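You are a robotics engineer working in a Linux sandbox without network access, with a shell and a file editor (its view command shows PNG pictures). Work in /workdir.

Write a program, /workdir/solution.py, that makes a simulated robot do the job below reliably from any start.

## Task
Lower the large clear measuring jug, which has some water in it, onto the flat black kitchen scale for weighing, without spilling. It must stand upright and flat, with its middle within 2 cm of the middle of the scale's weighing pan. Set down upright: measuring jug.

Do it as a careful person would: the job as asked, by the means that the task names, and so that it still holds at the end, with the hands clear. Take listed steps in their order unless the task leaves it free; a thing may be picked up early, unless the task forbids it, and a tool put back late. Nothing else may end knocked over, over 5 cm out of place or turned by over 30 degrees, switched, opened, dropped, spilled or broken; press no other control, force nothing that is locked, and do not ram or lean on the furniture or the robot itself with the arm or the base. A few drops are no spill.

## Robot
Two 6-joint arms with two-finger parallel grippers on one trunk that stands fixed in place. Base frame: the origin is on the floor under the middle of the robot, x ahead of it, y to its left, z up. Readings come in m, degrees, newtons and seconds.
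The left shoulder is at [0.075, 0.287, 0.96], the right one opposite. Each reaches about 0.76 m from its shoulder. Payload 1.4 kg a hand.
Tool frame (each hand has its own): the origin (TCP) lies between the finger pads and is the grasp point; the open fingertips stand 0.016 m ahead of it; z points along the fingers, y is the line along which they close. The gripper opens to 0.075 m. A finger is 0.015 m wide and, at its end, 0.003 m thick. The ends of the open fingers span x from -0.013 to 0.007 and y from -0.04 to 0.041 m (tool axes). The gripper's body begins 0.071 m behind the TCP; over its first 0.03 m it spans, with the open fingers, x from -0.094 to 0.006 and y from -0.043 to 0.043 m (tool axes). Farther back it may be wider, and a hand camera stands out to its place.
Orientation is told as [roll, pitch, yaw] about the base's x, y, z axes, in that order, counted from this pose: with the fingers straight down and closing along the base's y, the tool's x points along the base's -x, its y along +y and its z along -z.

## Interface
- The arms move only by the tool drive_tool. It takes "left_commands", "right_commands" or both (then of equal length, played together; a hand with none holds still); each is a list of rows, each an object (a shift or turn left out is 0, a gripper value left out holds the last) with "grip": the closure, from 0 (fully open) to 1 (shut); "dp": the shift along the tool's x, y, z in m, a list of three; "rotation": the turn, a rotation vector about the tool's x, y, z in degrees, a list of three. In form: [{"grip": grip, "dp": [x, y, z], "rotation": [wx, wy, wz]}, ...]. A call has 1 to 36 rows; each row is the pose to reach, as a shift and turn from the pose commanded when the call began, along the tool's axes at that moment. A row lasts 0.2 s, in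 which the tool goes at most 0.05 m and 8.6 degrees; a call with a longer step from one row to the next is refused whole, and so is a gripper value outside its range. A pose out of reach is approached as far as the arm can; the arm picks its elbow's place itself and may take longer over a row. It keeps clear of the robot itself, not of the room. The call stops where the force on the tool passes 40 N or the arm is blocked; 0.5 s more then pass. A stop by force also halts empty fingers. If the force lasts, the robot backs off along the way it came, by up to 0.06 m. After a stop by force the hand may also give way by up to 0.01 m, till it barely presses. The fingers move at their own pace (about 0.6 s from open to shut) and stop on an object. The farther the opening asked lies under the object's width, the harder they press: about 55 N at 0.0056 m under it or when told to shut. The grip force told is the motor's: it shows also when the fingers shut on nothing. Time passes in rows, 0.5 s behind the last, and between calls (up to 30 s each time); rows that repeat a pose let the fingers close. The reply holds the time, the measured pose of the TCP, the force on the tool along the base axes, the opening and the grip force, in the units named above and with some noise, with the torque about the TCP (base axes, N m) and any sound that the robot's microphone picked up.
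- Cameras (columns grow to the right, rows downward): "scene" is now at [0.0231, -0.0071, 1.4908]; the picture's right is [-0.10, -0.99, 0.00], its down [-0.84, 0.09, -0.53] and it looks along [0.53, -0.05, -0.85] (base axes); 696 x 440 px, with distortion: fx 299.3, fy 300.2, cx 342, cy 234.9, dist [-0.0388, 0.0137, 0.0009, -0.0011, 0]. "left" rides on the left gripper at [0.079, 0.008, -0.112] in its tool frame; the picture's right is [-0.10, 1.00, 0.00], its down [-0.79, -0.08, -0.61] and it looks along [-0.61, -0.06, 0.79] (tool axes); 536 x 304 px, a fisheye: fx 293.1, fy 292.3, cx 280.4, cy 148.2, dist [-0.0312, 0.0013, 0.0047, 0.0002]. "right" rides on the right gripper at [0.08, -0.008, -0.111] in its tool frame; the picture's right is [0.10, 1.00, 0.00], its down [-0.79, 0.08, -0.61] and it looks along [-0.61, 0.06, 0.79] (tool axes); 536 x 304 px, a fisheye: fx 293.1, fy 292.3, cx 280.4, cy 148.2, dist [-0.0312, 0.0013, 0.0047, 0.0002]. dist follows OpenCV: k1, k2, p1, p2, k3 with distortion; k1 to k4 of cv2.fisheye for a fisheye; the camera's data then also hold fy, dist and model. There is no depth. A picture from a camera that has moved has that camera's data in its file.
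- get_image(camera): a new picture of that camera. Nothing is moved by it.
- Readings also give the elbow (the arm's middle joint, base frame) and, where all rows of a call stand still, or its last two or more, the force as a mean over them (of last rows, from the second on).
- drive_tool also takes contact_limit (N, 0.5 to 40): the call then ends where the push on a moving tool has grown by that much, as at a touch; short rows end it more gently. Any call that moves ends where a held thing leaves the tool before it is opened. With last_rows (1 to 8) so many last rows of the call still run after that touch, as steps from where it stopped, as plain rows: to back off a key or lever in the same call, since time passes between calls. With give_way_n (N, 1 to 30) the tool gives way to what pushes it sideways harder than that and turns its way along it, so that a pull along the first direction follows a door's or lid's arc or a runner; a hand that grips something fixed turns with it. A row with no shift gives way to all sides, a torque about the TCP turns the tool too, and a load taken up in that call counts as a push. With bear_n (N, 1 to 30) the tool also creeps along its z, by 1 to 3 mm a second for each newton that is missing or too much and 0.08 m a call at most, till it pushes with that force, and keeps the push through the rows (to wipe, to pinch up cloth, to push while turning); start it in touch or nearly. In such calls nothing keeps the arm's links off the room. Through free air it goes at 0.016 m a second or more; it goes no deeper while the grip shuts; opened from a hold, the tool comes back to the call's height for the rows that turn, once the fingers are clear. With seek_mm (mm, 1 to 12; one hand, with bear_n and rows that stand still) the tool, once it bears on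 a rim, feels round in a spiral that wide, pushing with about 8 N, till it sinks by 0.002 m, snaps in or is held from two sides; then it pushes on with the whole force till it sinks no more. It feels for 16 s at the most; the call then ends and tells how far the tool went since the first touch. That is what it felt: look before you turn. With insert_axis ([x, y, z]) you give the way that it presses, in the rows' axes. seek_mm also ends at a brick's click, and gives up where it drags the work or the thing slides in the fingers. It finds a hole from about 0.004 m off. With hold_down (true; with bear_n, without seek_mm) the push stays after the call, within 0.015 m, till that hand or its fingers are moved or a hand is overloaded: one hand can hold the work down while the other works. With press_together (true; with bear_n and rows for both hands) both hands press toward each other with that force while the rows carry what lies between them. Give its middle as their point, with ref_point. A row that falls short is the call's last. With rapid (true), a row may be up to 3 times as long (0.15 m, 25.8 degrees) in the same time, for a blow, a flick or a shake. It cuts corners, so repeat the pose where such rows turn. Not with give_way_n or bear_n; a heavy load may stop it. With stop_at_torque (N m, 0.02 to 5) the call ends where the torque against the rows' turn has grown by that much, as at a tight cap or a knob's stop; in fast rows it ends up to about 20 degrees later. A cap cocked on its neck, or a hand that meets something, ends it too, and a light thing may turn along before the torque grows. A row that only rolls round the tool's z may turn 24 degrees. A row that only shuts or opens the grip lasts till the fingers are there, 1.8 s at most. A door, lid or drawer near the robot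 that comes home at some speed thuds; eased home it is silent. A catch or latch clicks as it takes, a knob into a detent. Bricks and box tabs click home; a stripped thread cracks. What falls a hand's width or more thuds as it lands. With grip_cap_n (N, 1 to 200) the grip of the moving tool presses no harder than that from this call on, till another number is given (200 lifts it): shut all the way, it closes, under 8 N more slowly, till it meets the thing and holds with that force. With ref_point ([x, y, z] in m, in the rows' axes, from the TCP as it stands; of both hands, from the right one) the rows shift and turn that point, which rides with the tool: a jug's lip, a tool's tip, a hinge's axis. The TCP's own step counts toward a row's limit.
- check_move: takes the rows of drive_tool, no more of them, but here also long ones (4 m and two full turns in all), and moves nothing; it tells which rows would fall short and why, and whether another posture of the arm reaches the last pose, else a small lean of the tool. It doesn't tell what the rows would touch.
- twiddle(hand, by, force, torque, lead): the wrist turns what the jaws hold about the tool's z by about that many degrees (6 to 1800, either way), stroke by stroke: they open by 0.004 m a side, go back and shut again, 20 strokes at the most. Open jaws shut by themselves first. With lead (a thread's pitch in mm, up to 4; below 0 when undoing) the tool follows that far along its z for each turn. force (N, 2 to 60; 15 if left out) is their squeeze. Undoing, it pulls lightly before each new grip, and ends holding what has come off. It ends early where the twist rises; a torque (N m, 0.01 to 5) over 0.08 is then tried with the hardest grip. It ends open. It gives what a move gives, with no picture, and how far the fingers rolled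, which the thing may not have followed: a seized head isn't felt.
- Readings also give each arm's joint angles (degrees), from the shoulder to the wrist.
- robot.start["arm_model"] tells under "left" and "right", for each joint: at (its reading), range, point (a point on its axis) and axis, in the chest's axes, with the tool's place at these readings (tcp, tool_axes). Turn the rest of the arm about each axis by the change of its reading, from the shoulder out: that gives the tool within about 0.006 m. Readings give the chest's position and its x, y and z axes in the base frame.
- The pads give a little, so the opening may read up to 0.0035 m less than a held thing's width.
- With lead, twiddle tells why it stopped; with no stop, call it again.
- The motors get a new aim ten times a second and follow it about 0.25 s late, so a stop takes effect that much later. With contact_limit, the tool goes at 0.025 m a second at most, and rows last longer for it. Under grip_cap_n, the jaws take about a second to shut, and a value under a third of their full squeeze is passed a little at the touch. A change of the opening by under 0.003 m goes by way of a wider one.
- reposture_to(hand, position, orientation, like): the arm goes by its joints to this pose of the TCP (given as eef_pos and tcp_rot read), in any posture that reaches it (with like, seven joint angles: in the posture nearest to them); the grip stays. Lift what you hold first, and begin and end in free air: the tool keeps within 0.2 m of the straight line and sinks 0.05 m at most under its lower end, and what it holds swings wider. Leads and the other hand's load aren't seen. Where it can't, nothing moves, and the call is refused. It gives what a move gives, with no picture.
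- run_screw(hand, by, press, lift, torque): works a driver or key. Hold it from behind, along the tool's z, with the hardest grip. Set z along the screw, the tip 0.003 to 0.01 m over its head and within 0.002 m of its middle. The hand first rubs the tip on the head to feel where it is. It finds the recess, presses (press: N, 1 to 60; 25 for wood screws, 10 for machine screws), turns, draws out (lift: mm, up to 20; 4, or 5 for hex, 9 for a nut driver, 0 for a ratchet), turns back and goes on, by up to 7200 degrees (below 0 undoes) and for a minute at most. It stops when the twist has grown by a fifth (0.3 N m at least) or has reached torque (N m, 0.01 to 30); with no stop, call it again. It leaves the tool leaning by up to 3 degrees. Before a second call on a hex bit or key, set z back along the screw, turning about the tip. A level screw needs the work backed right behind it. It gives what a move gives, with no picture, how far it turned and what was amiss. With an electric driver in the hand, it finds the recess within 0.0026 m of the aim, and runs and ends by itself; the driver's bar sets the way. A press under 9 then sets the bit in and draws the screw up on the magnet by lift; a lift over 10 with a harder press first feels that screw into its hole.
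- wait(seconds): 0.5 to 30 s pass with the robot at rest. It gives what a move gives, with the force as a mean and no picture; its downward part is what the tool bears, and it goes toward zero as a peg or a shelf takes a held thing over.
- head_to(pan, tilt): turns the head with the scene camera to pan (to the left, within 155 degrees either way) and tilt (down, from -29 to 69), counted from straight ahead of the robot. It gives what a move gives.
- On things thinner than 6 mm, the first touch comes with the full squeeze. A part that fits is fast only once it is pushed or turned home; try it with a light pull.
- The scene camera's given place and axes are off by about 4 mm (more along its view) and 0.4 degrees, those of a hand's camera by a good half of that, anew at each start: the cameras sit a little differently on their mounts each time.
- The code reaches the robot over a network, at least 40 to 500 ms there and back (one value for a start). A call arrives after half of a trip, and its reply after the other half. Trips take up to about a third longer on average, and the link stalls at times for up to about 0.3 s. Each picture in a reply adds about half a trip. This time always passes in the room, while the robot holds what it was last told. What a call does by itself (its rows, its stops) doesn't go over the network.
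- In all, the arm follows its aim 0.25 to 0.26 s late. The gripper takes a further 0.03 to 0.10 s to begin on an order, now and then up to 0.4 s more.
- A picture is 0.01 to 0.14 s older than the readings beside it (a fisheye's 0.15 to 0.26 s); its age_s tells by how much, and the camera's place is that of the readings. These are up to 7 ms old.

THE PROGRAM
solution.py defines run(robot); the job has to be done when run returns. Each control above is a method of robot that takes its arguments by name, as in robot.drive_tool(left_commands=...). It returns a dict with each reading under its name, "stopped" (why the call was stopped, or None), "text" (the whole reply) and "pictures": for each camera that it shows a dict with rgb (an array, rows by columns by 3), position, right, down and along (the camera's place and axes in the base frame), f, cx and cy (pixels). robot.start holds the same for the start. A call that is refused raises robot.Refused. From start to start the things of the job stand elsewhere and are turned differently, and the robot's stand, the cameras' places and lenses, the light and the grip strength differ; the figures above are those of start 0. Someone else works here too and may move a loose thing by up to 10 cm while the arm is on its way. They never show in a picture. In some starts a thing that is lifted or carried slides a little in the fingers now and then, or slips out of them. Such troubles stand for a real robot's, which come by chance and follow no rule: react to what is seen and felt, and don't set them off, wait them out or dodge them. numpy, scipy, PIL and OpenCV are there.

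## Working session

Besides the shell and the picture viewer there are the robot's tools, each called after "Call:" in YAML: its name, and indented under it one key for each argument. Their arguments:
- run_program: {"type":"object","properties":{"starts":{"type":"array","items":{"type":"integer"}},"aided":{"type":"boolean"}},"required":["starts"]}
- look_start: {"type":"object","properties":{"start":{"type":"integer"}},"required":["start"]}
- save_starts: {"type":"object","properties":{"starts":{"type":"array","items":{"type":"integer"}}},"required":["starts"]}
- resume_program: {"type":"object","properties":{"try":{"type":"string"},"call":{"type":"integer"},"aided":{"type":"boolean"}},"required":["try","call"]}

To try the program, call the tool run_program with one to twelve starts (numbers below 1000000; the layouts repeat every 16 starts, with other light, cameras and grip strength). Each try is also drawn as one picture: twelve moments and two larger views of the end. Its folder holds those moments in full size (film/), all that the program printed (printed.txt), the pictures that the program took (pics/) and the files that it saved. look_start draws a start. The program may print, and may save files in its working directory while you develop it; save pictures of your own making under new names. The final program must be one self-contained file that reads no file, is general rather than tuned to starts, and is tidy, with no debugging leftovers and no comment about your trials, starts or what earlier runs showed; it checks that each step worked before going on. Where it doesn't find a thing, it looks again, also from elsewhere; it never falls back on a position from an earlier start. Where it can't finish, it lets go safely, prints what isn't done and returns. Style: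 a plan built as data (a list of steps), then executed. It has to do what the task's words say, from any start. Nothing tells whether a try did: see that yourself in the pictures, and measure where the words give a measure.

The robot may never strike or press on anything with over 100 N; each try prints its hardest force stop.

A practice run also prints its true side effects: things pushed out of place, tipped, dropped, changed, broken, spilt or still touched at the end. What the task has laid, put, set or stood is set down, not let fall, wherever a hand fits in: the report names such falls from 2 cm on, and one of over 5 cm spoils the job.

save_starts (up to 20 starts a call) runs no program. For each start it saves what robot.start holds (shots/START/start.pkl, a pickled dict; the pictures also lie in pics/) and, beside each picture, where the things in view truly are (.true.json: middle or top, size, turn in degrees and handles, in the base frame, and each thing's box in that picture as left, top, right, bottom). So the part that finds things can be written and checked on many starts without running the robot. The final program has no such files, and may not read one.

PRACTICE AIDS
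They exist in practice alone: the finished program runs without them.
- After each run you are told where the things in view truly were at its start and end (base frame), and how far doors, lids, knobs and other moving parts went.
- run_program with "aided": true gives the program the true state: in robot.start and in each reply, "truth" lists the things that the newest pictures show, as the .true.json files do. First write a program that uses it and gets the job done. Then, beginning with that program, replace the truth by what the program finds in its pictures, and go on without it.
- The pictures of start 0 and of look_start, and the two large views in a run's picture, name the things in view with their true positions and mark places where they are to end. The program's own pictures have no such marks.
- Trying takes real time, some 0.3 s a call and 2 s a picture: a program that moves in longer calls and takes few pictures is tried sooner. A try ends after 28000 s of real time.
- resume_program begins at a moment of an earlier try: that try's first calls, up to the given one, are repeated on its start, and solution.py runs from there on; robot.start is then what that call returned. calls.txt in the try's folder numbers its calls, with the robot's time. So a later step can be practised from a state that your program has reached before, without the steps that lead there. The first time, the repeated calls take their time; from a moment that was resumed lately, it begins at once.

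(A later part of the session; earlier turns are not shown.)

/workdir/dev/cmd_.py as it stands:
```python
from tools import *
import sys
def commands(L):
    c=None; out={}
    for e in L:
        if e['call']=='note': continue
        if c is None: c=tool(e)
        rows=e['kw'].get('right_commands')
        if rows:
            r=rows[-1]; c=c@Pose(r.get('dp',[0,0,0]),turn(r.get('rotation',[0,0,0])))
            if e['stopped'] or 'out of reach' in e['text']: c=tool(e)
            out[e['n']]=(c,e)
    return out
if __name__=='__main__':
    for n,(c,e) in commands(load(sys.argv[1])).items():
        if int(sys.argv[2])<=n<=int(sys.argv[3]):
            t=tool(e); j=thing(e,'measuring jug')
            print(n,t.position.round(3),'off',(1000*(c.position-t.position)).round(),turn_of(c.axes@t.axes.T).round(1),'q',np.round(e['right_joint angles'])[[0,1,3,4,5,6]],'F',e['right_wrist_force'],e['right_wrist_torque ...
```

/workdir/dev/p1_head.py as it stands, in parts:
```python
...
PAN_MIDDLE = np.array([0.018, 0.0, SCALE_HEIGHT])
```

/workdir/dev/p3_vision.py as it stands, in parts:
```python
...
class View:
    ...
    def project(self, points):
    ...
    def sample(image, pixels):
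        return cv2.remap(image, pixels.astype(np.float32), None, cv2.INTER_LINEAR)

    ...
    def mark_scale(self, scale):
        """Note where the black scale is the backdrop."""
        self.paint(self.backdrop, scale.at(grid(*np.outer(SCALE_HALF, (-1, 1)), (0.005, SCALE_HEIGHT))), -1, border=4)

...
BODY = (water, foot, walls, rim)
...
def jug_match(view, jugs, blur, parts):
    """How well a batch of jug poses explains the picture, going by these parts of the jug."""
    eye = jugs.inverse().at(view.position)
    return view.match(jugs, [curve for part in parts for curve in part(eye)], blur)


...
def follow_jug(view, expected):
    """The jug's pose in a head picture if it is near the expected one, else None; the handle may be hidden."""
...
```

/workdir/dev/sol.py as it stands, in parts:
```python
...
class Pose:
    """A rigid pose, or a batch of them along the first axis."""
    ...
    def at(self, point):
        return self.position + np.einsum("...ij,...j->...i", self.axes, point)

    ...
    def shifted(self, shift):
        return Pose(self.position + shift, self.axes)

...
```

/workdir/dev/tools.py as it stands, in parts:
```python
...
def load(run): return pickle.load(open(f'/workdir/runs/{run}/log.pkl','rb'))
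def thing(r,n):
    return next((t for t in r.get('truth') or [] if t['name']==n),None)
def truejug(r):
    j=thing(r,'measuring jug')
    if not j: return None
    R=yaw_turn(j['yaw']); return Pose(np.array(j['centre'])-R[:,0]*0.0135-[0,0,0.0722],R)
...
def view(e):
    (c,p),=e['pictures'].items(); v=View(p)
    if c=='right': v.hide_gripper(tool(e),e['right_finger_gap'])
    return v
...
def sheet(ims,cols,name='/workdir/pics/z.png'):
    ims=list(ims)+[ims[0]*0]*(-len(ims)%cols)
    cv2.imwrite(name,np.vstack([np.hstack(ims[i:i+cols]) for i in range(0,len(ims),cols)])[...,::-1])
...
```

```bash
cd /workdir/dev; cat > t14.py <<'E'
from tools import *
import sys
N=[]
sol.note=lambda *a,**k:N.append(a)
ims=[]
for run in sys.argv[1:]:
    L=load(run); S=[e for e in L if e['call']=='get_image' and 'scene' in e['pictures']]
    pan=np.array(thing(S[0],'kitchen scale pan')['top']); sc=Pose(pan-PAN_MIDDLE)
    v=view(S[-1]); v.mark_scale(sc); t=truejug(S[-1]); N.clear(); follow_jug(v,t); sh=N[0][1]; sc=sc.shifted(sh)
    J=t.shifted(sh); J=Pose(J.position[None],J.axes[None]); print(run,sh.round(4),[round(float(jug_match(v,J,1,[p])[0]),2) for p in BODY+(handle,)])
    v=view(S[0])
    xs=np.arange(0.14,-0.15,-0.0005); ys=np.arange(0.11,-0.11,-0.0005)
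    im=v.sample(v.rgb,v.project(sc.at(np.stack(np.broadcast_arrays(xs[:,None],ys[None],0.018),-1))))
    im=(255*(im/200).clip(0,1)**0.6).astype('u1')
    cv2.rectangle(im,(50,60),(390,500),(255,0,0),1)
    ims.append(im)
sheet(ims,4)
E
python3 t14.py 012_start13 012_start1 012_start10 009_start4
```

```text
012_start13 [0.0053 0.0002 0.    ] [0.92, 0.71, 0.4, 1.09, 0.91]
012_start1 [-0.0022  0.0017  0.    ] [1.25, 0.97, 0.71, 1.01, 1.09]
012_start10 [0.0023 0.0053 0.    ] [0.62, 0.85, 0.71, 1.1, 0.85]
009_start4 [ 0.0043 -0.0059  0.    ] [1.13, 1.06, 0.96, 1.04, 0.45]
```

View /workdir/pics/z.png

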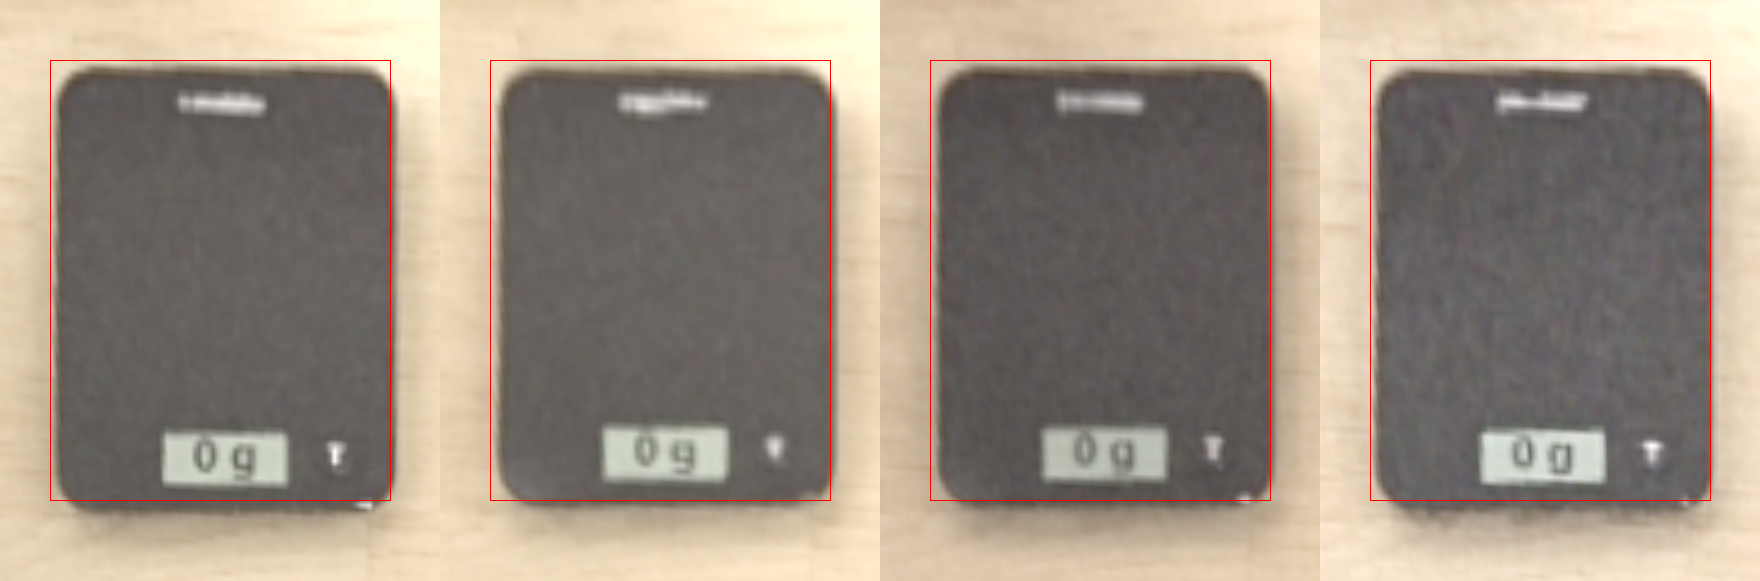

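```bash
cd /workdir/dev; ls; cat mk.sh; cat p1_head.py p2_geom.py p3_vision.py
```

```text
D.pkl
F.pkl
base.py
cmd_.py
e1.py
e2.py
e3.py
e4.py
e5.py
ed.py
kin.py
mk.sh
p1_head.py
p2_geom.py
p3_old.py
p3_vision.py
p4_arm.py
p5_inplane.py
p5_job.py
r2.py
sol.py
t1.py
t10.py
t11.py
t12.py
t13.py
t14.py
t2.py
t3.py
t4.py
t5.py
t6.py
t7.py
t8.py
t9.py
tools.py
tr.py
vis.py
wrap.py
cd /workdir/dev
cat p1_head.py p2_geom.py p3_vision.py p4_arm.py p5_job.py $1 wrap.py > sol.py; cp sol.py ../solution.py; python3 -c "import sol"
"""Stand the measuring jug on the middle of the kitchen scale's pan.

The head camera finds jug and scale by fitting their outlines to its picture.
The right hand puts one finger through the handle and pinches it from the side,
so that the pads' faces, not their friction, keep the jug level. It carries the
jug just high enough to clear the scale and lowers it onto the pan.
"""

from collections import namedtuple

import cv2
import numpy as np
from scipy.spatial.transform import Rotation

UP = np.array([0.0, 0.0, 1.0])
TABLE_Z = 0.78
WORK_AREA = ((0.34, 0.92), (-0.62, 0.50))

# The jug's frame: origin in the middle of its foot, x toward the handle, z up.
JUG_HEIGHT = 0.145
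FOOT_RADIUS = 0.0488
RIM_RADIUS = 0.0583
SPOUT_LENGTH = 0.0115
WATER_LEVEL = 0.042
WATER_RADIUS = 0.052
HANDLE_HALF_WIDTH = 0.0118
HANDLE_HALF_THICKNESS = 0.0055
HANDLE_SPINE = np.array(
    [(x, 0, 0.134) for x in (0.063, 0.068, 0.072)]
    + [(0.077 + 0.019 * np.sin(a), 0, 0.115 + 0.019 * np.cos(a)) for a in np.linspace(0, np.pi / 2, 5)]
    + list(np.linspace((0.0958, 0, 0.108), (0.0935, 0, 0.038), 11)))
NUMBERED_MARKS = (0.0345, 0.0652, 0.094, 0.1208)  # heights of the red graduation
PLAIN_MARKS = (0.018, 0.050, 0.0795, 0.1075)
JUG_MIDDLES = np.array([(0, 0, 0), (0.0135, 0, 0)])  # of the body alone, and of the body with its handle

# The scale's frame: origin in the middle of its underside, x away from the display.
SCALE_HALF = np.array([0.110, 0.085])
SCALE_HEIGHT = 0.018
PAN_MIDDLE = np.array([0.018, 0.0, SCALE_HEIGHT])

# ---------------------------------------------------------------- geometry

def unit(v):
    return v / (np.linalg.norm(v, axis=-1, keepdims=True) + 1e-12)


def wrap(degrees):
    return (degrees + 180) % 360 - 180


def turn(rotation_vector):
    return Rotation.from_rotvec(rotation_vector, degrees=True).as_matrix()


def turn_of(matrix):
    return Rotation.from_matrix(matrix).as_rotvec(degrees=True)


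def yaw_turn(degrees):
    return turn(np.multiply.outer(degrees, UP))


def grid(*axes):
    return np.stack(np.meshgrid(*axes, indexing="ij"), -1).reshape(-1, len(axes))


class Pose:
    """A rigid pose, or a batch of them along the first axis."""

    def __init__(self, position, axes=np.eye(3)):
        self.position = np.array(position, float)
        self.axes = np.array(axes, float)

    def __matmul__(self, other):
        return Pose(self.at(other.position), self.axes @ other.axes)

    def __getitem__(self, index):
        return Pose(self.position[index], self.axes[index])

    def at(self, point):
        return self.position + np.einsum("...ij,...j->...i", self.axes, point)

    def inverse(self):
        return Pose(-np.einsum("...ji,...j->...i", self.axes, self.position), np.swapaxes(self.axes, -1, -2))

    def shifted(self, shift):
        return Pose(self.position + shift, self.axes)

    def toward(self, other, share):
        return Pose(self.position + share * (other.position - self.position),
                    turn(share * turn_of(other.axes @ self.axes.T)) @ self.axes)

    def distance(self, other):
        return np.linalg.norm(other.position - self.position, axis=-1)

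    def angle(self, other):
        return np.linalg.norm(turn_of(other.axes @ self.axes.T), axis=-1)

    @property
    def yaw(self):
        return np.degrees(np.arctan2(self.axes[1, 0], self.axes[0, 0]))

    @property
    def tilt(self):
        return np.degrees(np.arccos(np.clip(self.axes[2, 2], -1, 1)))


def standing(places, z):
    """Upright poses at height z from rows of (x, y, yaw)."""
    places = np.asarray(places, float)
    return Pose(places * [1, 1, 0] + np.multiply.outer(z, UP), yaw_turn(places[..., 2]))


def place_of(pose):
    return np.array([*pose.position[:2], pose.yaw])


def tool_pose(position, roll_pitch_yaw):
    return Pose(position, Rotation.from_euler("xyz", roll_pitch_yaw, degrees=True).as_matrix() * [-1, 1, -1])


def pointing(position, heading, dip):
    """A tool pose whose fingers point along a heading, dipped under the horizontal."""
    return tool_pose(position, [0, dip - 90, heading])


def maximise(score, guess, spread, rounds=12, samples=160):
    """Cross-entropy search; score maps rows of parameters to numbers."""
    random = np.random.default_rng(0)
    mean, covariance = np.array(guess, float), np.diag(np.square(spread))
    for _ in range(rounds):
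        rows = random.multivariate_normal(mean, covariance, samples)
        steps = rows[np.argsort(-score(rows))[:samples // 8]] - mean
        covariance = 0.25 * covariance + 0.75 * steps.T @ steps / len(steps)
        mean = mean + steps.mean(0)
    return mean, float(score(mean[None])[0])


# ---------------------------------------------------------------- vision

# An edge that runs anticlockwise round a thing as the camera sees it, with the darker side within.
# A clear one bounds clear plastic, which darkens a light backdrop but lightens a dark one.
Curve = namedtuple("Curve", "points clear faint", defaults=(True, False))


class View:
    """One picture with its camera model."""

    def __init__(self, picture):
        self.rgb = np.asarray(picture["rgb"], np.float32)
        self.position = np.array(picture["position"], float)
        self.axes = np.array([picture[name] for name in ("right", "down", "along")], float)
        self.focal = np.array([picture["f"], picture.get("fy", picture["f"])])
        self.centre = np.array([picture["cx"], picture["cy"]])
        self.distortion = np.array(picture.get("dist", np.zeros(5)), float)
        self.fisheye = picture.get("model") == "fisheye"
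        self.grey = self.rgb.mean(2)
        self.visible = np.ones_like(self.grey)
        self.backdrop = np.ones_like(self.grey)
        self._maps = {}

    def project(self, points):
        x, y, z = np.moveaxis((points - self.position) @ self.axes.T, -1, 0)
        k = self.distortion
        if self.fisheye:
            radius = np.hypot(x, y) + 1e-9
            angle = np.arctan2(radius, z)
            gain = angle * np.polyval([*k[3::-1], 1], angle ** 2) / radius
            u, v = x * gain, y * gain
        else:
            x, y = x / np.maximum(z, 0.05), y / np.maximum(z, 0.05)
            square = x * x + y * y
            gain = np.polyval([k[4], k[1], k[0], 1], square)
            u = x * gain + 2 * k[2] * x * y + k[3] * (square + 2 * x * x)
            v = y * gain + 2 * k[3] * x * y + k[2] * (square + 2 * y * y)
        return np.stack([u, v], -1) * self.focal + self.centre

    def pixels(self, poses, points):
        """Where points of a thing appear, for each of a batch of its poses."""
        return self.project(poses.position[:, None] + points @ np.swapaxes(poses.axes, -1, -2))

    @staticmethod
    def sample(image, pixels):
        return cv2.remap(image, pixels.astype(np.float32), None, cv2.INTER_LINEAR)

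    def paint(self, image, solid, value, border=1):
        hull = cv2.convexHull(np.round(self.project(solid)).astype(np.int32))
        cv2.fillConvexPoly(image, hull, value)
        cv2.polylines(image, [hull], True, 0, border)

    def hide_gripper(self, tool, gap):
        """Leave out what the gripper covers in its own camera's picture."""
        tip = grid((-0.007, 0.007), (0, 0.003), (0.016,))
        root = grid((-0.06, 0.007), (0, 0.033), (-0.058,))
        finger = np.vstack([tip, root]) + [0, gap / 2, 0]
        body = grid((-0.094, 0.006), (-0.05, 0.05), (-0.1, -0.06))
        for solid in (finger, finger * [1, -1, 1], body):
            self.paint(self.visible, tool.at(solid), 0, border=8)

    def mark_scale(self, scale):
        """Note where the black scale is the backdrop."""
        self.paint(self.backdrop, scale.at(grid(*np.outer(SCALE_HALF, (-1, 1)), (0.005, SCALE_HEIGHT))), -1, border=4)

    def edges(self, blur, faint):
        """Gradients toward the darker, less red side, scaled by the local contrast.

        With faint, strong edges count for little: a single clear wall never makes them.
        """
        if (blur, faint) not in self._maps:
            log_rgb = np.log(cv2.GaussianBlur(self.rgb, (0, 0), blur) + 12)
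            total = 0
            for mix, floor in (((-0.6, -0.4, 0), 0.02), ((-1, 0.8, 0.2), 0.011)):
                down, right = np.gradient(log_rgb @ np.float32(mix) * blur / floor)
                energy = 1 + cv2.GaussianBlur(right ** 2 + down ** 2, (0, 0), 2 * blur)[..., None]
                total = total + np.dstack([right, down]) / (energy / 2 if faint else np.sqrt(energy))
            self._maps[blur, faint] = np.float32(total * self.visible[..., None])
        return self._maps[blur, faint]

    def red_print(self, blur):
        """Up to 1 on small things that are redder than their surroundings."""
        if blur not in self._maps:
            red = np.log(cv2.GaussianBlur(self.rgb, (0, 0), 0.7) + 12) @ np.float32([1, -1.7, 0.7])
            red = np.maximum(red - cv2.GaussianBlur(red, (0, 0), 12) - 0.04, 0) * self.visible
            self._maps[blur] = np.tanh(cv2.GaussianBlur(red, (0, 0), blur) * blur / 0.25)
        return self._maps[blur]

    def match(self, poses, outline, blur):
        """Mean edge strength along the curves of an outline, for each of a batch of poses."""
        strengths = []
        for curve in outline:
            pixels = self.pixels(poses, curve.points)
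            along, middles = unit(np.diff(pixels, axis=1)), (pixels[:, 1:] + pixels[:, :-1]) / 2
            edge = self.sample(self.edges(blur, curve.faint), middles)
            sign = self.sample(self.backdrop, middles) if curve.clear else 1
            strengths.append(sign * (edge[..., 0] * along[..., 1] - edge[..., 1] * along[..., 0]))
        return np.hstack(strengths).mean(1)


def ring(angle, radius, z):
    return np.stack(np.broadcast_arrays(radius * np.cos(angle), radius * np.sin(angle), z), -1)


def wall_radius(z):
    return FOOT_RADIUS + (RIM_RADIUS - FOOT_RADIUS) * z / JUG_HEIGHT


def outlook(eye):
    """The bearing of each eye from the jug's axis, and how far round the wall it sees to either side."""
    graze = np.arccos(np.clip(wall_radius(eye[:, 2:]) / np.hypot(eye[:, :1], eye[:, 1:2]), -1, 1))
    return np.arctan2(eye[:, 1:2], eye[:, :1]), graze


def water(eye):
    return [Curve(ring(outlook(eye)[0] + np.linspace(0, 2 * np.pi, 37), WATER_RADIUS, WATER_LEVEL), clear=False)]


def foot(eye):
    bearing, graze = outlook(eye)
    return [Curve(ring(bearing + graze * np.linspace(-1, 1, 17), FOOT_RADIUS, 0.002))]


def walls(eye):
    bearing, graze = outlook(eye)
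    heights = np.linspace(0.004, JUG_HEIGHT - 0.01, 19)
    return [Curve(ring(bearing + side * graze, wall_radius(heights), heights)[:, ::side]) for side in (1, -1)]


def rim(eye):
    bearing, graze = outlook(eye)
    sweep = np.linspace(-1, 1, 19)
    arcs = np.array([bearing + np.pi + (np.pi - graze) * sweep, bearing - graze * sweep])
    spout = SPOUT_LENGTH * np.exp(-((arcs % (2 * np.pi) - np.pi) / 0.3) ** 2)
    return [Curve(arc, faint=True) for arc in ring(arcs, RIM_RADIUS + spout, JUG_HEIGHT)]


def handle(eye):
    """The two edges of the handle, a bent bar of oval section."""
    across = np.array([0.0, 1.0, 0.0])
    face = np.cross(unit(np.gradient(HANDLE_SPINE, axis=0)), across)
    ray = eye[:, None] - HANDLE_SPINE
    mix = unit(np.stack([HANDLE_HALF_WIDTH * (ray * face).sum(-1), -HANDLE_HALF_THICKNESS * ray[..., 1]], -1))
    edge = HANDLE_HALF_WIDTH * mix[..., :1] * across + HANDLE_HALF_THICKNESS * mix[..., 1:] * face
    return [Curve((HANDLE_SPINE + edge)[:, ::-1], faint=True), Curve(HANDLE_SPINE - edge, faint=True)]


BODY = (water, foot, walls, rim)
PROFILE = (foot, walls, rim, handle)


def jug_match(view, jugs, blur, parts):
    """How well a batch of jug poses explains the picture, going by these parts of the jug."""
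    eye = jugs.inverse().at(view.position)
    return view.match(jugs, [curve for part in parts for curve in part(eye)], blur)


def marks_match(view, jugs, blur):
    """How red the picture is where a batch of jug poses puts the graduation."""
    ticks = np.r_[-113:-96:2, -92:-80:2.2]
    degrees, z = np.vstack([grid(ticks, NUMBERED_MARKS), grid(ticks[:5], PLAIN_MARKS)]).T
    marks = ring(np.radians(degrees), wall_radius(z) + 0.001, z)
    return view.sample(view.red_print(blur), view.pixels(jugs, marks)).mean(1)


def best_apart(rows, scores, count, apart):
    """The best rows whose first two columns lie apart from each other."""
    chosen = []
    while len(chosen) < count and len(rows):
        chosen.append(rows[np.argmax(scores)])
        keep = np.linalg.norm(rows[:, :2] - chosen[-1][:2], axis=1) > apart
        rows, scores = rows[keep], scores[keep]
    return chosen


def in_chunks(score, rows):
    return np.concatenate([score(rows[i:i + 4000]) for i in range(0, len(rows), 4000)])


def work_area(step):
    return grid(*(np.arange(low, high, step) for low, high in WORK_AREA), (0,))


def find_jug(view, support):
    """The standing jug's pose in a head picture, or None; support gives the height under places."""
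    def score(blur, parts=BODY + (handle,)):
        return lambda places: jug_match(view, standing(places, support(places)), blur, parts)

    places = work_area(0.006)
    seeds = best_apart(places, in_chunks(score(2, BODY), places), 4, 0.02)
    place, body = max((maximise(score(1, BODY), seed, [0.004, 0.004, 0], 6) for seed in seeds),
                      key=lambda fit: fit[1])
    places = place + grid((0,), (0,), np.arange(-180, 180, 1.0))
    place, _ = maximise(score(1), places[np.argmax(score(1)(places))], [0.001, 0.001, 2])
    body, bar = (score(1, parts)(place[None])[0] for parts in (BODY, [handle]))
    note('find_jug', place, body, bar)
    return standing(place, support(place)) if body > 0.8 and bar > 0.35 else None


def follow_jug(view, expected):
    """The jug's pose in a head picture if it is near the expected one, else None; the handle may be hidden."""
    def score(blur):
        def rate(shifts):
            return jug_match(view, standing(shifts, 0) @ expected, blur, BODY)
        return rate

    shifts = grid(*[np.arange(-0.036, 0.037, 0.003)] * 2, (0,))
    shift, quality = maximise(score(1), shifts[np.argmax(score(1)(shifts))], [0.002, 0.002, 0], 6)
    note('follow', shift, quality)
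    return expected.shifted(shift) if quality > 0.7 else None


def sight_jug(view, tool, expected, slack):
    """The jug's pose as the hand camera sees it, or None.

    slack tells how far it may well lie off the expected one: along the tool's axes (m), then about them (degrees).
    """
    def jugs(rows):
        return tool @ Pose(rows[:, :3], turn(rows[:, 3:])) @ tool.inverse() @ expected

    def score(blur):
        def rate(rows):
            poses, surprise = jugs(rows), ((rows / slack) ** 2).sum(1)
            return jug_match(view, poses, blur, PROFILE) + marks_match(view, poses, blur) - 0.012 * surprise
        return rate

    rows = np.random.default_rng(0).normal(0, slack, (8000, 6))
    fits = []
    for row in rows[np.argsort(-in_chunks(score(3), rows))[:3]]:
        for blur, share in ((3, 0.4), (2, 0.25), (1.2, 0.15)):
            row, value = maximise(score(blur), row, share * slack, samples=240)
        fits.append((value, row))
    row = max(fits, key=lambda fit: fit[0])[1]
    jug = jugs(row[None])
    note('sight', row[:3], row[3:], marks_match(view, jug, 1.2)[0], jug_match(view, jug, 1.2, [handle])[0], jug=jug[0], expected=expected, tool=tool)
    return jug[0] if marks_match(view, jug, 1.2)[0] > 0.2 and jug_match(view, jug, 1.2, [walls, handle])[0] > 0.3 else None


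def scale_match(view, scales, blur):
    """How well a batch of scale poses explains the picture: far sides show their top edge, near ones their foot."""
    eye = scales.inverse().at(view.position)
    outline = []
    for outward in np.array([(1, 0), (0, 1), (-1, 0), (0, -1)]):
        along = np.array([-outward[1], outward[0]])
        edge = outward * SCALE_HALF + np.outer(np.linspace(-1, 1, 13), along * (SCALE_HALF - 0.02))
        near = (eye[:, :2] - outward * SCALE_HALF) @ outward > 0
        z = np.where(near, 0.005, SCALE_HEIGHT - 0.001)[:, None]
        outline.append(Curve(np.stack(np.broadcast_arrays(edge[:, 0], edge[:, 1], z), -1), False))
    return view.match(scales, outline, blur)


def find_scale(view):
    """The scale's pose in a head picture, or None."""
    def score(blur):
        return lambda places: scale_match(view, standing(places, TABLE_Z), blur)

    def greys(places, patch):
        return view.sample(view.grey, view.pixels(standing(places, TABLE_Z), patch))

    places = work_area(0.012)
    around = np.percentile(greys(places, ring(np.arange(12) * np.pi / 6, 0.065, SCALE_HEIGHT)), 35, axis=1)
    dark = places[(around > 0) & (around < 0.6 * np.median(around))]
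    if not len(dark):
        return None
    places = (dark[:, None] + grid((0,), (0,), np.arange(-90, 90, 7.5))).reshape(-1, 3)
    seeds = best_apart(places, in_chunks(score(3), places), 3, 0.03)
    place, _ = max((maximise(score(2), seed, [0.006, 0.006, 4], 8) for seed in seeds), key=lambda fit: fit[1])
    place, quality = maximise(score(1), place, [0.002, 0.002, 1])
    both_ways = np.array([place, place + [0, 0, 180]])
    display = grid(np.linspace(-0.095, -0.075, 4), np.linspace(-0.03, 0.03, 9), (SCALE_HEIGHT,))
    note('find_scale', place, quality, greys(both_ways, display).mean(1))
    return standing(both_ways[np.argmax(greys(both_ways, display).mean(1))], TABLE_Z) if quality > 1.0 else None
```

```bash
cd /workdir/dev; cat p4_arm.py p5_job.py wrap.py
```

```text
# ---------------------------------------------------------------- arm

class Setback(Exception):
    """A step did not work out."""


class Arm:
    """One arm: where it is told to be, where it reads to be, and what it can reach."""

    OPEN = 0.075
    COMFORT = np.array([(10, 10), (8, 8), (0, 0), (25, 10), (22, 22), (22, 22), (22, 22)])  # degrees off joint ends

    def __init__(self, robot, side):
        self.robot, self.side = robot, side
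        self.readings = robot.start
        self.model = {name: np.array(value, float) for name, value in robot.start["arm_model"][side].items()}
        self.chest = Pose(robot.start["chest position"], np.transpose(robot.start["chest axes"]))
        self.command = self.pose

    @property
    def pose(self):
        return tool_pose(self.readings[f"{self.side}_eef_pos"], self.readings[f"{self.side}_tcp_rot"])

    @property
    def gap(self):
        return self.readings[f"{self.side}_finger_gap"]

    @property
    def squeeze(self):
        return self.readings[f"{self.side}_grip_force"]

    def _forward(self, angles):
        """The tool's pose at these joint angles, and its Jacobian."""
        link, axes, points = self.chest, [], []
        for axis, point, angle in zip(self.model["axis"], self.model["point"], angles - self.model["at"]):
            axes.append(link.axes @ axis)
            points.append(link.at(point))
            rotation = turn(axis * angle)
            link = link @ Pose(point - rotation @ point, rotation)
        tool = link @ Pose(self.model["tcp"], self.model["tool_axes"].T)
        return tool, np.hstack([np.cross(axes, tool.position - points), axes]).T

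    def leeway(self, target, margins=COMFORT):
        """Degrees that the tightest joint has to spare at this pose; below 0 where it is out of easy reach."""
        low, high = self.model["range"].T
        weights = np.array([1, 1, 1, 0.2, 0.2, 0.2])
        angles = (low + high) / 2
        for _ in range(40):
            tool, jacobian = self._forward(angles)
            error = weights * np.r_[target.position - tool.position, np.radians(turn_of(target.axes @ tool.axes.T))]
            if np.linalg.norm(error) < 5e-4:
                return (np.c_[angles - low, high - angles] - margins)[high > low].min()
            jacobian = weights[:, None] * jacobian
            step = np.degrees(jacobian.T @ np.linalg.solve(jacobian @ jacobian.T + 1e-4 * np.eye(6), error))
            angles = np.clip(angles + step * min(1, 20 / np.abs(step).max()), low, high)
        return -90.0

    def _drive(self, rows, **options):
        self.readings = self.robot.drive_tool(**{f"{self.side}_commands": rows}, **options)
        stopped = self.readings["stopped"]
        if not stopped and "out of reach" in self.readings["text"]:
            stopped = "the arm fell short of its aim"
        if stopped:
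            self.command = self.pose
        return stopped

    def follow(self, path, speed=0.2, spin=35, rest=1):
        """Command the tool through the poses of a path (m/s, degrees/s); gives the reason if it was stopped."""
        poses = [self.command]
        for goal in path:
            start = poses[-1]
            count = max(1, int(np.ceil(5 * max(start.distance(goal) / speed, start.angle(goal) / spin))))
            poses += [start.toward(goal, (i + 1) / count) for i in range(count)]
        if any(self.leeway(pose, margins=0) < 0 for pose in poses[1:]):
            return "the way leads out of the arm's reach"
        poses = poses[1:] + poses[-1:] * rest
        for first in range(0, len(poses), 36):
            batch = poses[first:first + 36]
            steps = [self.command.inverse() @ pose for pose in batch]
            self.command = batch[-1]
            stopped = self._drive([{"dp": s.position.tolist(), "rotation": turn_of(s.axes).tolist()} for s in steps])
            if stopped:
                return stopped
        return None

    def move(self, *path, **pace):
        stopped = self.follow(path, **pace)
        if stopped:
            raise Setback(stopped)

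    def steer(self, target, share=1.0, **pace):
        """Move by what the reading lacks to the target, which makes up for the sag of the soft joints."""
        now = self.pose
        wanted = now.toward(target, share)
        command = Pose(self.command.position + wanted.position - now.position,
                       wanted.axes @ now.axes.T @ self.command.axes)
        if command.distance(wanted) > 0.09 or command.angle(wanted) > 18:
            raise Setback("the arm does not follow")
        self.move(command, **pace)

    def settle(self, target, tolerance=0.002, attempts=4, **pace):
        for _ in range(attempts):
            if self.pose.distance(target) < tolerance:
                break
            self.steer(target, 0.8, **pace)

    def set_gap(self, gap, rows=1):
        """Open or close the fingers, spread over so many rows."""
        for _ in range(3):
            gaps = np.linspace(self.gap, gap, rows + 1)[1:]
            if not self._drive([{"grip": float(np.clip(1 - g / self.OPEN, 0, 1))} for g in gaps]):
                break



# ---------------------------------------------------------------- the job

PARKED = {"left": pointing([0.22, 0.45, 1.03], 0, 90), "right": pointing([0.34, -0.45, 1.03], 10, 55)}
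CARRY_HEIGHT = 0.036
LOOK_DIP = 34


def grip(dip, back=0.0):
    """In the jug's frame: one finger through the handle, the other outside it; or that far back from there."""
    return pointing([0.096, 0.003 - back, 0.102 - 0.001 * dip], 90, dip)


LOOK = pointing([0.09, -0.075, 0.10], 90, LOOK_DIP)


class Job:
    def __init__(self, robot):
        self.robot = robot
        self.arm = Arm(robot, "right")
        self.scale = self.jug = self.in_hand = None

    def picture(self, camera):
        return View(self.robot.get_image(camera=camera)["pictures"][camera])

    def support(self, places):
        on_scale = np.all(np.abs(self.scale.inverse().at(places * [1, 1, 0])[..., :2]) < SCALE_HALF, axis=-1)
        return TABLE_Z + SCALE_HEIGHT * on_scale

    def clear_view(self):
        Arm(self.robot, "left").move(PARKED["left"])
        self.arm.move(PARKED["right"])
        self.robot.head_to(pan=-3, tilt=51)

    def survey(self):
        view = self.picture("scene")
        self.scale = find_scale(view)
        if self.scale is None:
            raise Setback("no scale")
        self.jug = find_jug(view, self.support)
        if self.jug is None:
            raise Setback("no jug")

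    def confirm_jug(self):
        jug = find_jug(self.picture("scene"), self.support)
        if jug is None or jug.distance(self.jug) > 0.008:
            raise Setback("the jug is no longer where it was")

    def sight(self, expected):
        view = self.picture(self.arm.side)
        view.hide_gripper(self.arm.pose, self.arm.gap)
        jug = refine_jug(view, self.arm.pose, expected)
        if jug is None:
            raise Setback("the hand camera does not see the jug")
        return jug

    def goal(self, yaw):
        return Pose(self.scale.at(PAN_MIDDLE), yaw_turn(yaw)) @ Pose(-JUG_MIDDLE)

    def choose_grip(self):
        def merit(option):
            dip, yaw = option
            poses = (self.jug @ grip(dip, 0.04), self.goal(yaw).shifted(0.07 * UP) @ grip(dip - 4, -0.01))
            return min(10, *map(self.arm.leeway, poses)) - 0.2 * abs(dip - 16) - 0.05 * abs(yaw - self.jug.yaw - 10)
        self.dip, self.yaw = max(grid(range(10, 32, 3), self.jug.yaw + np.arange(-20, 41, 10)), key=merit)
        note('dip', self.dip, 'yaw', self.yaw, merit((self.dip, self.yaw)))

    def grip_handle(self):
        self.arm.move(self.arm.command.toward(self.jug @ LOOK, 0.6).shifted(0.02 * UP))
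        self.picture("scene")
        self.arm.move(self.jug @ LOOK, speed=0.12, rest=2)
        self.picture("scene")
        seen = self.sight(self.jug)
        self.arm.move(seen @ grip(self.dip, 0.04), speed=0.06, rest=2)
        self.arm.settle(seen @ grip(self.dip, 0.04), 0.003, 2, speed=0.03)
        self.sight(seen)
        self.arm.set_gap(0.028)
        self.picture("right")
        self.arm.steer(seen @ grip(self.dip), speed=0.03)
        self.arm.settle(seen @ grip(self.dip), speed=0.03)
        self.picture("scene"); self.picture("right")
        note('grip at', (seen.inverse() @ self.arm.pose).position, seen=seen, tool=self.arm.pose)
        self.arm.set_gap(0.008, rows=5)
        self.arm.set_gap(0)
        self.in_hand = self.arm.pose.inverse() @ self.jug
        self.picture("right"); self.picture("scene")

    def lift(self):
        target = self.jug.shifted(CARRY_HEIGHT * UP) @ self.in_hand.inverse()
        self.arm.settle(target, 0.004, 6, speed=0.03)
        self.picture("right"); self.picture("scene")

    def carry(self):
        start = self.jug.shifted(CARRY_HEIGHT * UP)
        end = self.goal(self.yaw).shifted((CARRY_HEIGHT - SCALE_HEIGHT) * UP)
        count = int(np.ceil(start.distance(end) / 0.05))
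        for i in range(count):
            self.arm.steer(start.toward(end, (i + 1) / count) @ self.in_hand.inverse(), speed=0.06, spin=15)
            if self.arm.gap < 0.002:
                raise Setback("lost")
            if i % 2 or i == count - 1:
                self.picture("right"); self.picture("scene")
        self.arm.settle(end @ self.in_hand.inverse(), 0.003, speed=0.03)

    def set_down(self):
        target = self.goal(self.yaw) @ self.in_hand.inverse()
        self.arm.steer(target, speed=0.02)
        self.arm.steer(target.shifted(-0.005 * UP), speed=0.02)
        self.arm.move(self.arm.command.toward(target, 0.5), speed=0.02)
        self.arm.move(target, speed=0.02)
        self.picture("right"); self.picture("scene")

    def let_go(self):
        self.arm.set_gap(0.016, rows=4)
        self.arm.set_gap(0.028)
        self.picture("right")
        back = self.arm.command.shifted(yaw_turn(self.yaw) @ [0, -0.08, 0])
        self.arm.move(back, speed=0.05)
        self.arm.set_gap(Arm.OPEN)
        self.arm.move(self.goal(self.yaw) @ LOOK, rest=2)
        self.picture("right")
        self.arm.move(back.shifted([-0.05, -0.05, 0.1]), PARKED["right"])
        self.picture("scene")


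def run(robot):
    job = Job(robot)
    try:
        for step in (job.clear_view, job.survey, job.choose_grip, job.grip_handle, job.lift, job.carry, job.set_down, job.let_go):
            print('==', step.__name__)
            step()
    except Setback as e:
        print('SETBACK', e)
        job.picture("right"); job.picture("scene")


# ---- development logging
import pickle as _pk
np.set_printoptions(precision=4, suppress=True, linewidth=200)
LOG = []
def note(*a, **k):
    print('   #', *[round(float(x), 3) if isinstance(x, (float, np.floating)) else x for x in a])
    LOG.append(dict(call='note', args=[x for x in a if not isinstance(x, Pose)], **{n: (v.position, v.axes) for n, v in k.items() if isinstance(v, Pose)}))
class _Spy:
    def __init__(s, r): s._r = r; s.start = r.start; s.Refused = r.Refused; s.last = r.start; s.n = 0
    def __getattr__(s, name):
        def f(**k):
            r = getattr(s._r, name)(**k); s.n += 1
            if 'time' in r: s.last = r
            l = s.last
            e = {a: b for a, b in l.items() if a not in ('pictures', 'text', 'arm_model')}; e.update({a: b for a, b in r.items()}); e.update(call=name, kw=k, n=s.n); LOG.append(e)
            j = [t for t in r.get('truth') or [] if t['name'] == 'measuring jug']
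            j = (j[0]['centre'], j[0]['yaw'], j[0]['tilt']) if j else ''
            h = 'left' if 'left_commands' in k else 'right'
            snd = [x for x in r['text'].split('\n') if 'sound' in x or 'heard' in x]
            if name in ('drive_tool', 'wait'): print(' ', s.n, h[0], l['time'], l[h + '_eef_pos'], l[h + '_tcp_rot'], 'F', l[h + '_wrist_force'], 'g', l[h + '_finger_gap'], l[h + '_grip_force'], j, r['stopped'] or '', *snd)
            else: print(' ', s.n, name, *k.values())
            return r
        return f
_run = run
def run(robot):
    import io, contextlib, traceback
    out = io.StringIO()
    with contextlib.redirect_stdout(out):
        try: _run(_Spy(robot))
        except Exception: print('CRASH', traceback.format_exc().replace('\n  ', '\n'))
    open('trace.txt', 'w').write(out.getvalue()); _pk.dump(LOG, open('log.pkl', 'wb'))
    print('\n'.join(l for l in out.getvalue().split('\n') if l[:1] not in ' ='))
```

```bash
cd /workdir/dev; cat tools.py ed.py tr.py t13.py t14.py; ls ../runs
```

```text
from sol import *
import sol, pickle, glob, json
def load(run): return pickle.load(open(f'/workdir/runs/{run}/log.pkl','rb'))
def thing(r,n):
    return next((t for t in r.get('truth') or [] if t['name']==n),None)
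def truejug(r):
    j=thing(r,'measuring jug')
    if not j: return None
    R=yaw_turn(j['yaw']); return Pose(np.array(j['centre'])-R[:,0]*0.0135-[0,0,0.0722],R)
def tool(e): return tool_pose(e['right_eef_pos'],e['right_tcp_rot'])
def view(e):
    (c,p),=e['pictures'].items(); v=View(p)
    if c=='right': v.hide_gripper(tool(e),e['right_finger_gap'])
    return v
def draw(v,jug,k=4,size=110,lines=True,gain=1):
    J=Pose(jug.position[None],jug.axes[None]); eye=J.inverse().at(v.position)
    P=np.concatenate([v.pixels(J,c.points)[0] for f in BODY+(handle,) for c in f(eye)]); o=(P.min(0)+P.max(0))/2-size/2
    im=cv2.warpAffine(v.rgb,np.float32([[k,0,-o[0]*k],[0,k,-o[1]*k]]),(round(size*k),)*2,flags=cv2.INTER_CUBIC)
    if gain!=1: im=(im-np.median(im))*gain+128
    im=im.clip(0,255).astype('u1')
    if lines:
        for q in P: cv2.circle(im,tuple(np.round((q-o)*k).astype(int)),1,(255,0,0),-1)
    return im[::-1,::-1].copy() if v.fisheye else im
def sheet(ims,cols,name='/workdir/pics/z.png'):
    ims=list(ims)+[ims[0]*0]*(-len(ims)%cols)
    cv2.imwrite(name,np.vstack([np.hstack(ims[i:i+cols]) for i in range(0,len(ims),cols)])[...,::-1])
def call(L,n): return next(e for e in L if e.get('n')==n)
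def sub(f,a,b):
    s=open(f).read(); assert s.count(a)==1,(f,a[:60],s.count(a)); open(f,'w').write(s.replace(a,b))
def between(f,a,z,b):
    s=open(f).read(); i=s.index(a); j=s.index(z,i) if z else len(s); open(f,'w').write(s[:i]+b+s[j:])
from cmd_ import *
import sys
L=load(sys.argv[1]); a=int(sys.argv[2]); b=int(sys.argv[3]) if len(sys.argv)>3 else 999
C=commands(L); n=0
I=lambda v,k=1:' '.join(str(int(round(x*k))) for x in v)
for e in L:
    n=e.get('n',n)
    if not a<=n<=b: continue
    if e['call']=='note':
        print('  #',*[I(x,1000) if isinstance(x,np.ndarray) and abs(x).max()<0.2 else np.round(x,3) if isinstance(x,(np.ndarray,float)) else x for x in e['args']])
    elif n in C and e['call']=='drive_tool':
        c=C[n][0]; t=tool(e); j=thing(e,'measuring jug')
        print(n,I(t.position,1000),'|off',I(c.position-t.position,1000),',',I(turn_of(c.axes@t.axes.T)),'|F',I(e['right_wrist_force']),'|g',round(e['right_finger_gap']*1000,1),round(e['right_grip_force']),'|jug',*((I(j['centre'],1000),int(j['yaw']),j['tilt']) if j else ()),(e['stopped'] or '')[:60],*[x for x in e['text'].split('\n') if 'sound' in x or 'heard' in x])
from tools import *
import sys,time
N=[]
sol.note=lambda *a,**k:N.append(a)
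I=lambda v,k=1000:' '.join(f'{x*k:5.1f}' for x in v)
for run in sys.argv[1:]:
    L=load(run); S=[e for e in L if e['call']=='get_image' and 'scene' in e['pictures']]
    sc=find_scale(view(S[0])); pan=np.array(thing(S[0],'kitchen scale pan')['top']); pe=sc.at(PAN_MIDDLE)-pan
    class J: scale=sc
    print(run,'pan err',I(pe[:2]))
    for e in (S[2],S[-4],S[-3],S[-2],S[-1]):
        v=view(e); v.mark_scale(sc); t=truejug(e); N.clear()
        if t is None: continue
        s2=find_scale(v); j=follow_jug(v,t)
        out=f"  {e['n']} z{t.position[2]:.3f} scale q{N[0][2]:.2f} {I(N[0][1][:2]-sc.position[:2])} | follow-pan {I((N[1][1]-pe)[:2])} q{N[1][2]:.2f}"
        if e is S[-1]:
            j=find_jug(v,lambda p:Job.support(J,p)); out+=f" | find {I(N[2][1][:2]-t.position[:2]-pe[:2])} {N[2][1][2]-t.yaw:.1f} {N[2][2]:.2f} {N[2][3]:.2f}"
        print(out)
from tools import *
import sys
N=[]
sol.note=lambda *a,**k:N.append(a)
ims=[]
for run in sys.argv[1:]:
    L=load(run); S=[e for e in L if e['call']=='get_image' and 'scene' in e['pictures']]
    pan=np.array(thing(S[0],'kitchen scale pan')['top']); sc=Pose(pan-PAN_MIDDLE)
    v=view(S[-1]); v.mark_scale(sc); t=truejug(S[-1]); N.clear(); follow_jug(v,t); sh=N[0][1]; sc=sc.shifted(sh)
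    J=t.shifted(sh); J=Pose(J.position[None],J.axes[None]); print(run,sh.round(4),[round(float(jug_match(v,J,1,[p])[0]),2) for p in BODY+(handle,)])
    v=view(S[0])
    xs=np.arange(0.14,-0.15,-0.0005); ys=np.arange(0.11,-0.11,-0.0005)
    im=v.sample(v.rgb,v.project(sc.at(np.stack(np.broadcast_arrays(xs[:,None],ys[None],0.018),-1))))
    im=(255*(im/200).clip(0,1)**0.6).astype('u1')
    cv2.rectangle(im,(50,60),(390,500),(255,0,0),1)
    ims.append(im)
sheet(ims,4)
002_start6
003_start0
004_start0
005_start0
005_start10
005_start13
005_start4
007_start0
007_start10
007_start4
008_start1
008_start6
009_start1
009_start10
009_start13
009_start3
009_start4
009_start6
010_start13
011_start9
012_start1
012_start10
012_start13
012_start4
013_start4
014_start4
015_start4
```

```bash
cd /workdir/dev; cat t12.py | head -40; ls ../shots/0 ../shots/0/pics; cat ../shots/0/pics/*scene.true.json | head -80; nproc
```

```text
from tools import *
sol.note=lambda *a,**k:None
ims=[[],[]]
for run in ('012_start13','012_start1','012_start10','009_start4'):
    L=load(run); S=[e for e in L if e['call']=='get_image' and 'scene' in e['pictures']]
    for i,e in enumerate(S[-2:]):
        ims[i].append(draw(view(e),truejug(e).shifted([-0.04,0,-0.02]),3,130,False))
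sheet(ims[0]+ims[1],4)
../shots/0:
pics
start.pkl

../shots/0/pics:
000_left.json
000_left.png
000_left.true.json
000_right.json
000_right.png
000_right.true.json
000_scene.json
000_scene.png
000_scene.true.json
{"time_s": 0.0, "things": [{"name": "measuring jug", "centre": [0.472, -0.143, 0.852], "size": [0.173, 0.12, 0.145], "yaw": -90.0, "tilt": 0, "foot_top_z": [0.78, 0.925], "handles": [[0.472, -0.223, 0.86]], "box": [345, 179, 413, 246]}, {"name": "kitchen scale pan", "top": [0.598, 0.13, 0.798], "size": [0.146, 0.14], "yaw": -90.0}, {"name": "kitchen scale tare button", "centre": [0.494, 0.075, 0.799], "handles": [[0.494, 0.075, 0.801]], "moves": "slides", "axis": [0.0, 0.0, -1.0], "now": -0.0, "shut_open": [0.0, 0.002]}, {"name": "kitchen scale", "centre": [0.58, 0.13, 0.789], "size": [0.17, 0.22, 0.018], "yaw": -90.0, "tilt": 0, "foot_top_z": [0.78, 0.798], "box": [275, 184, 307, 210]}]}2
```

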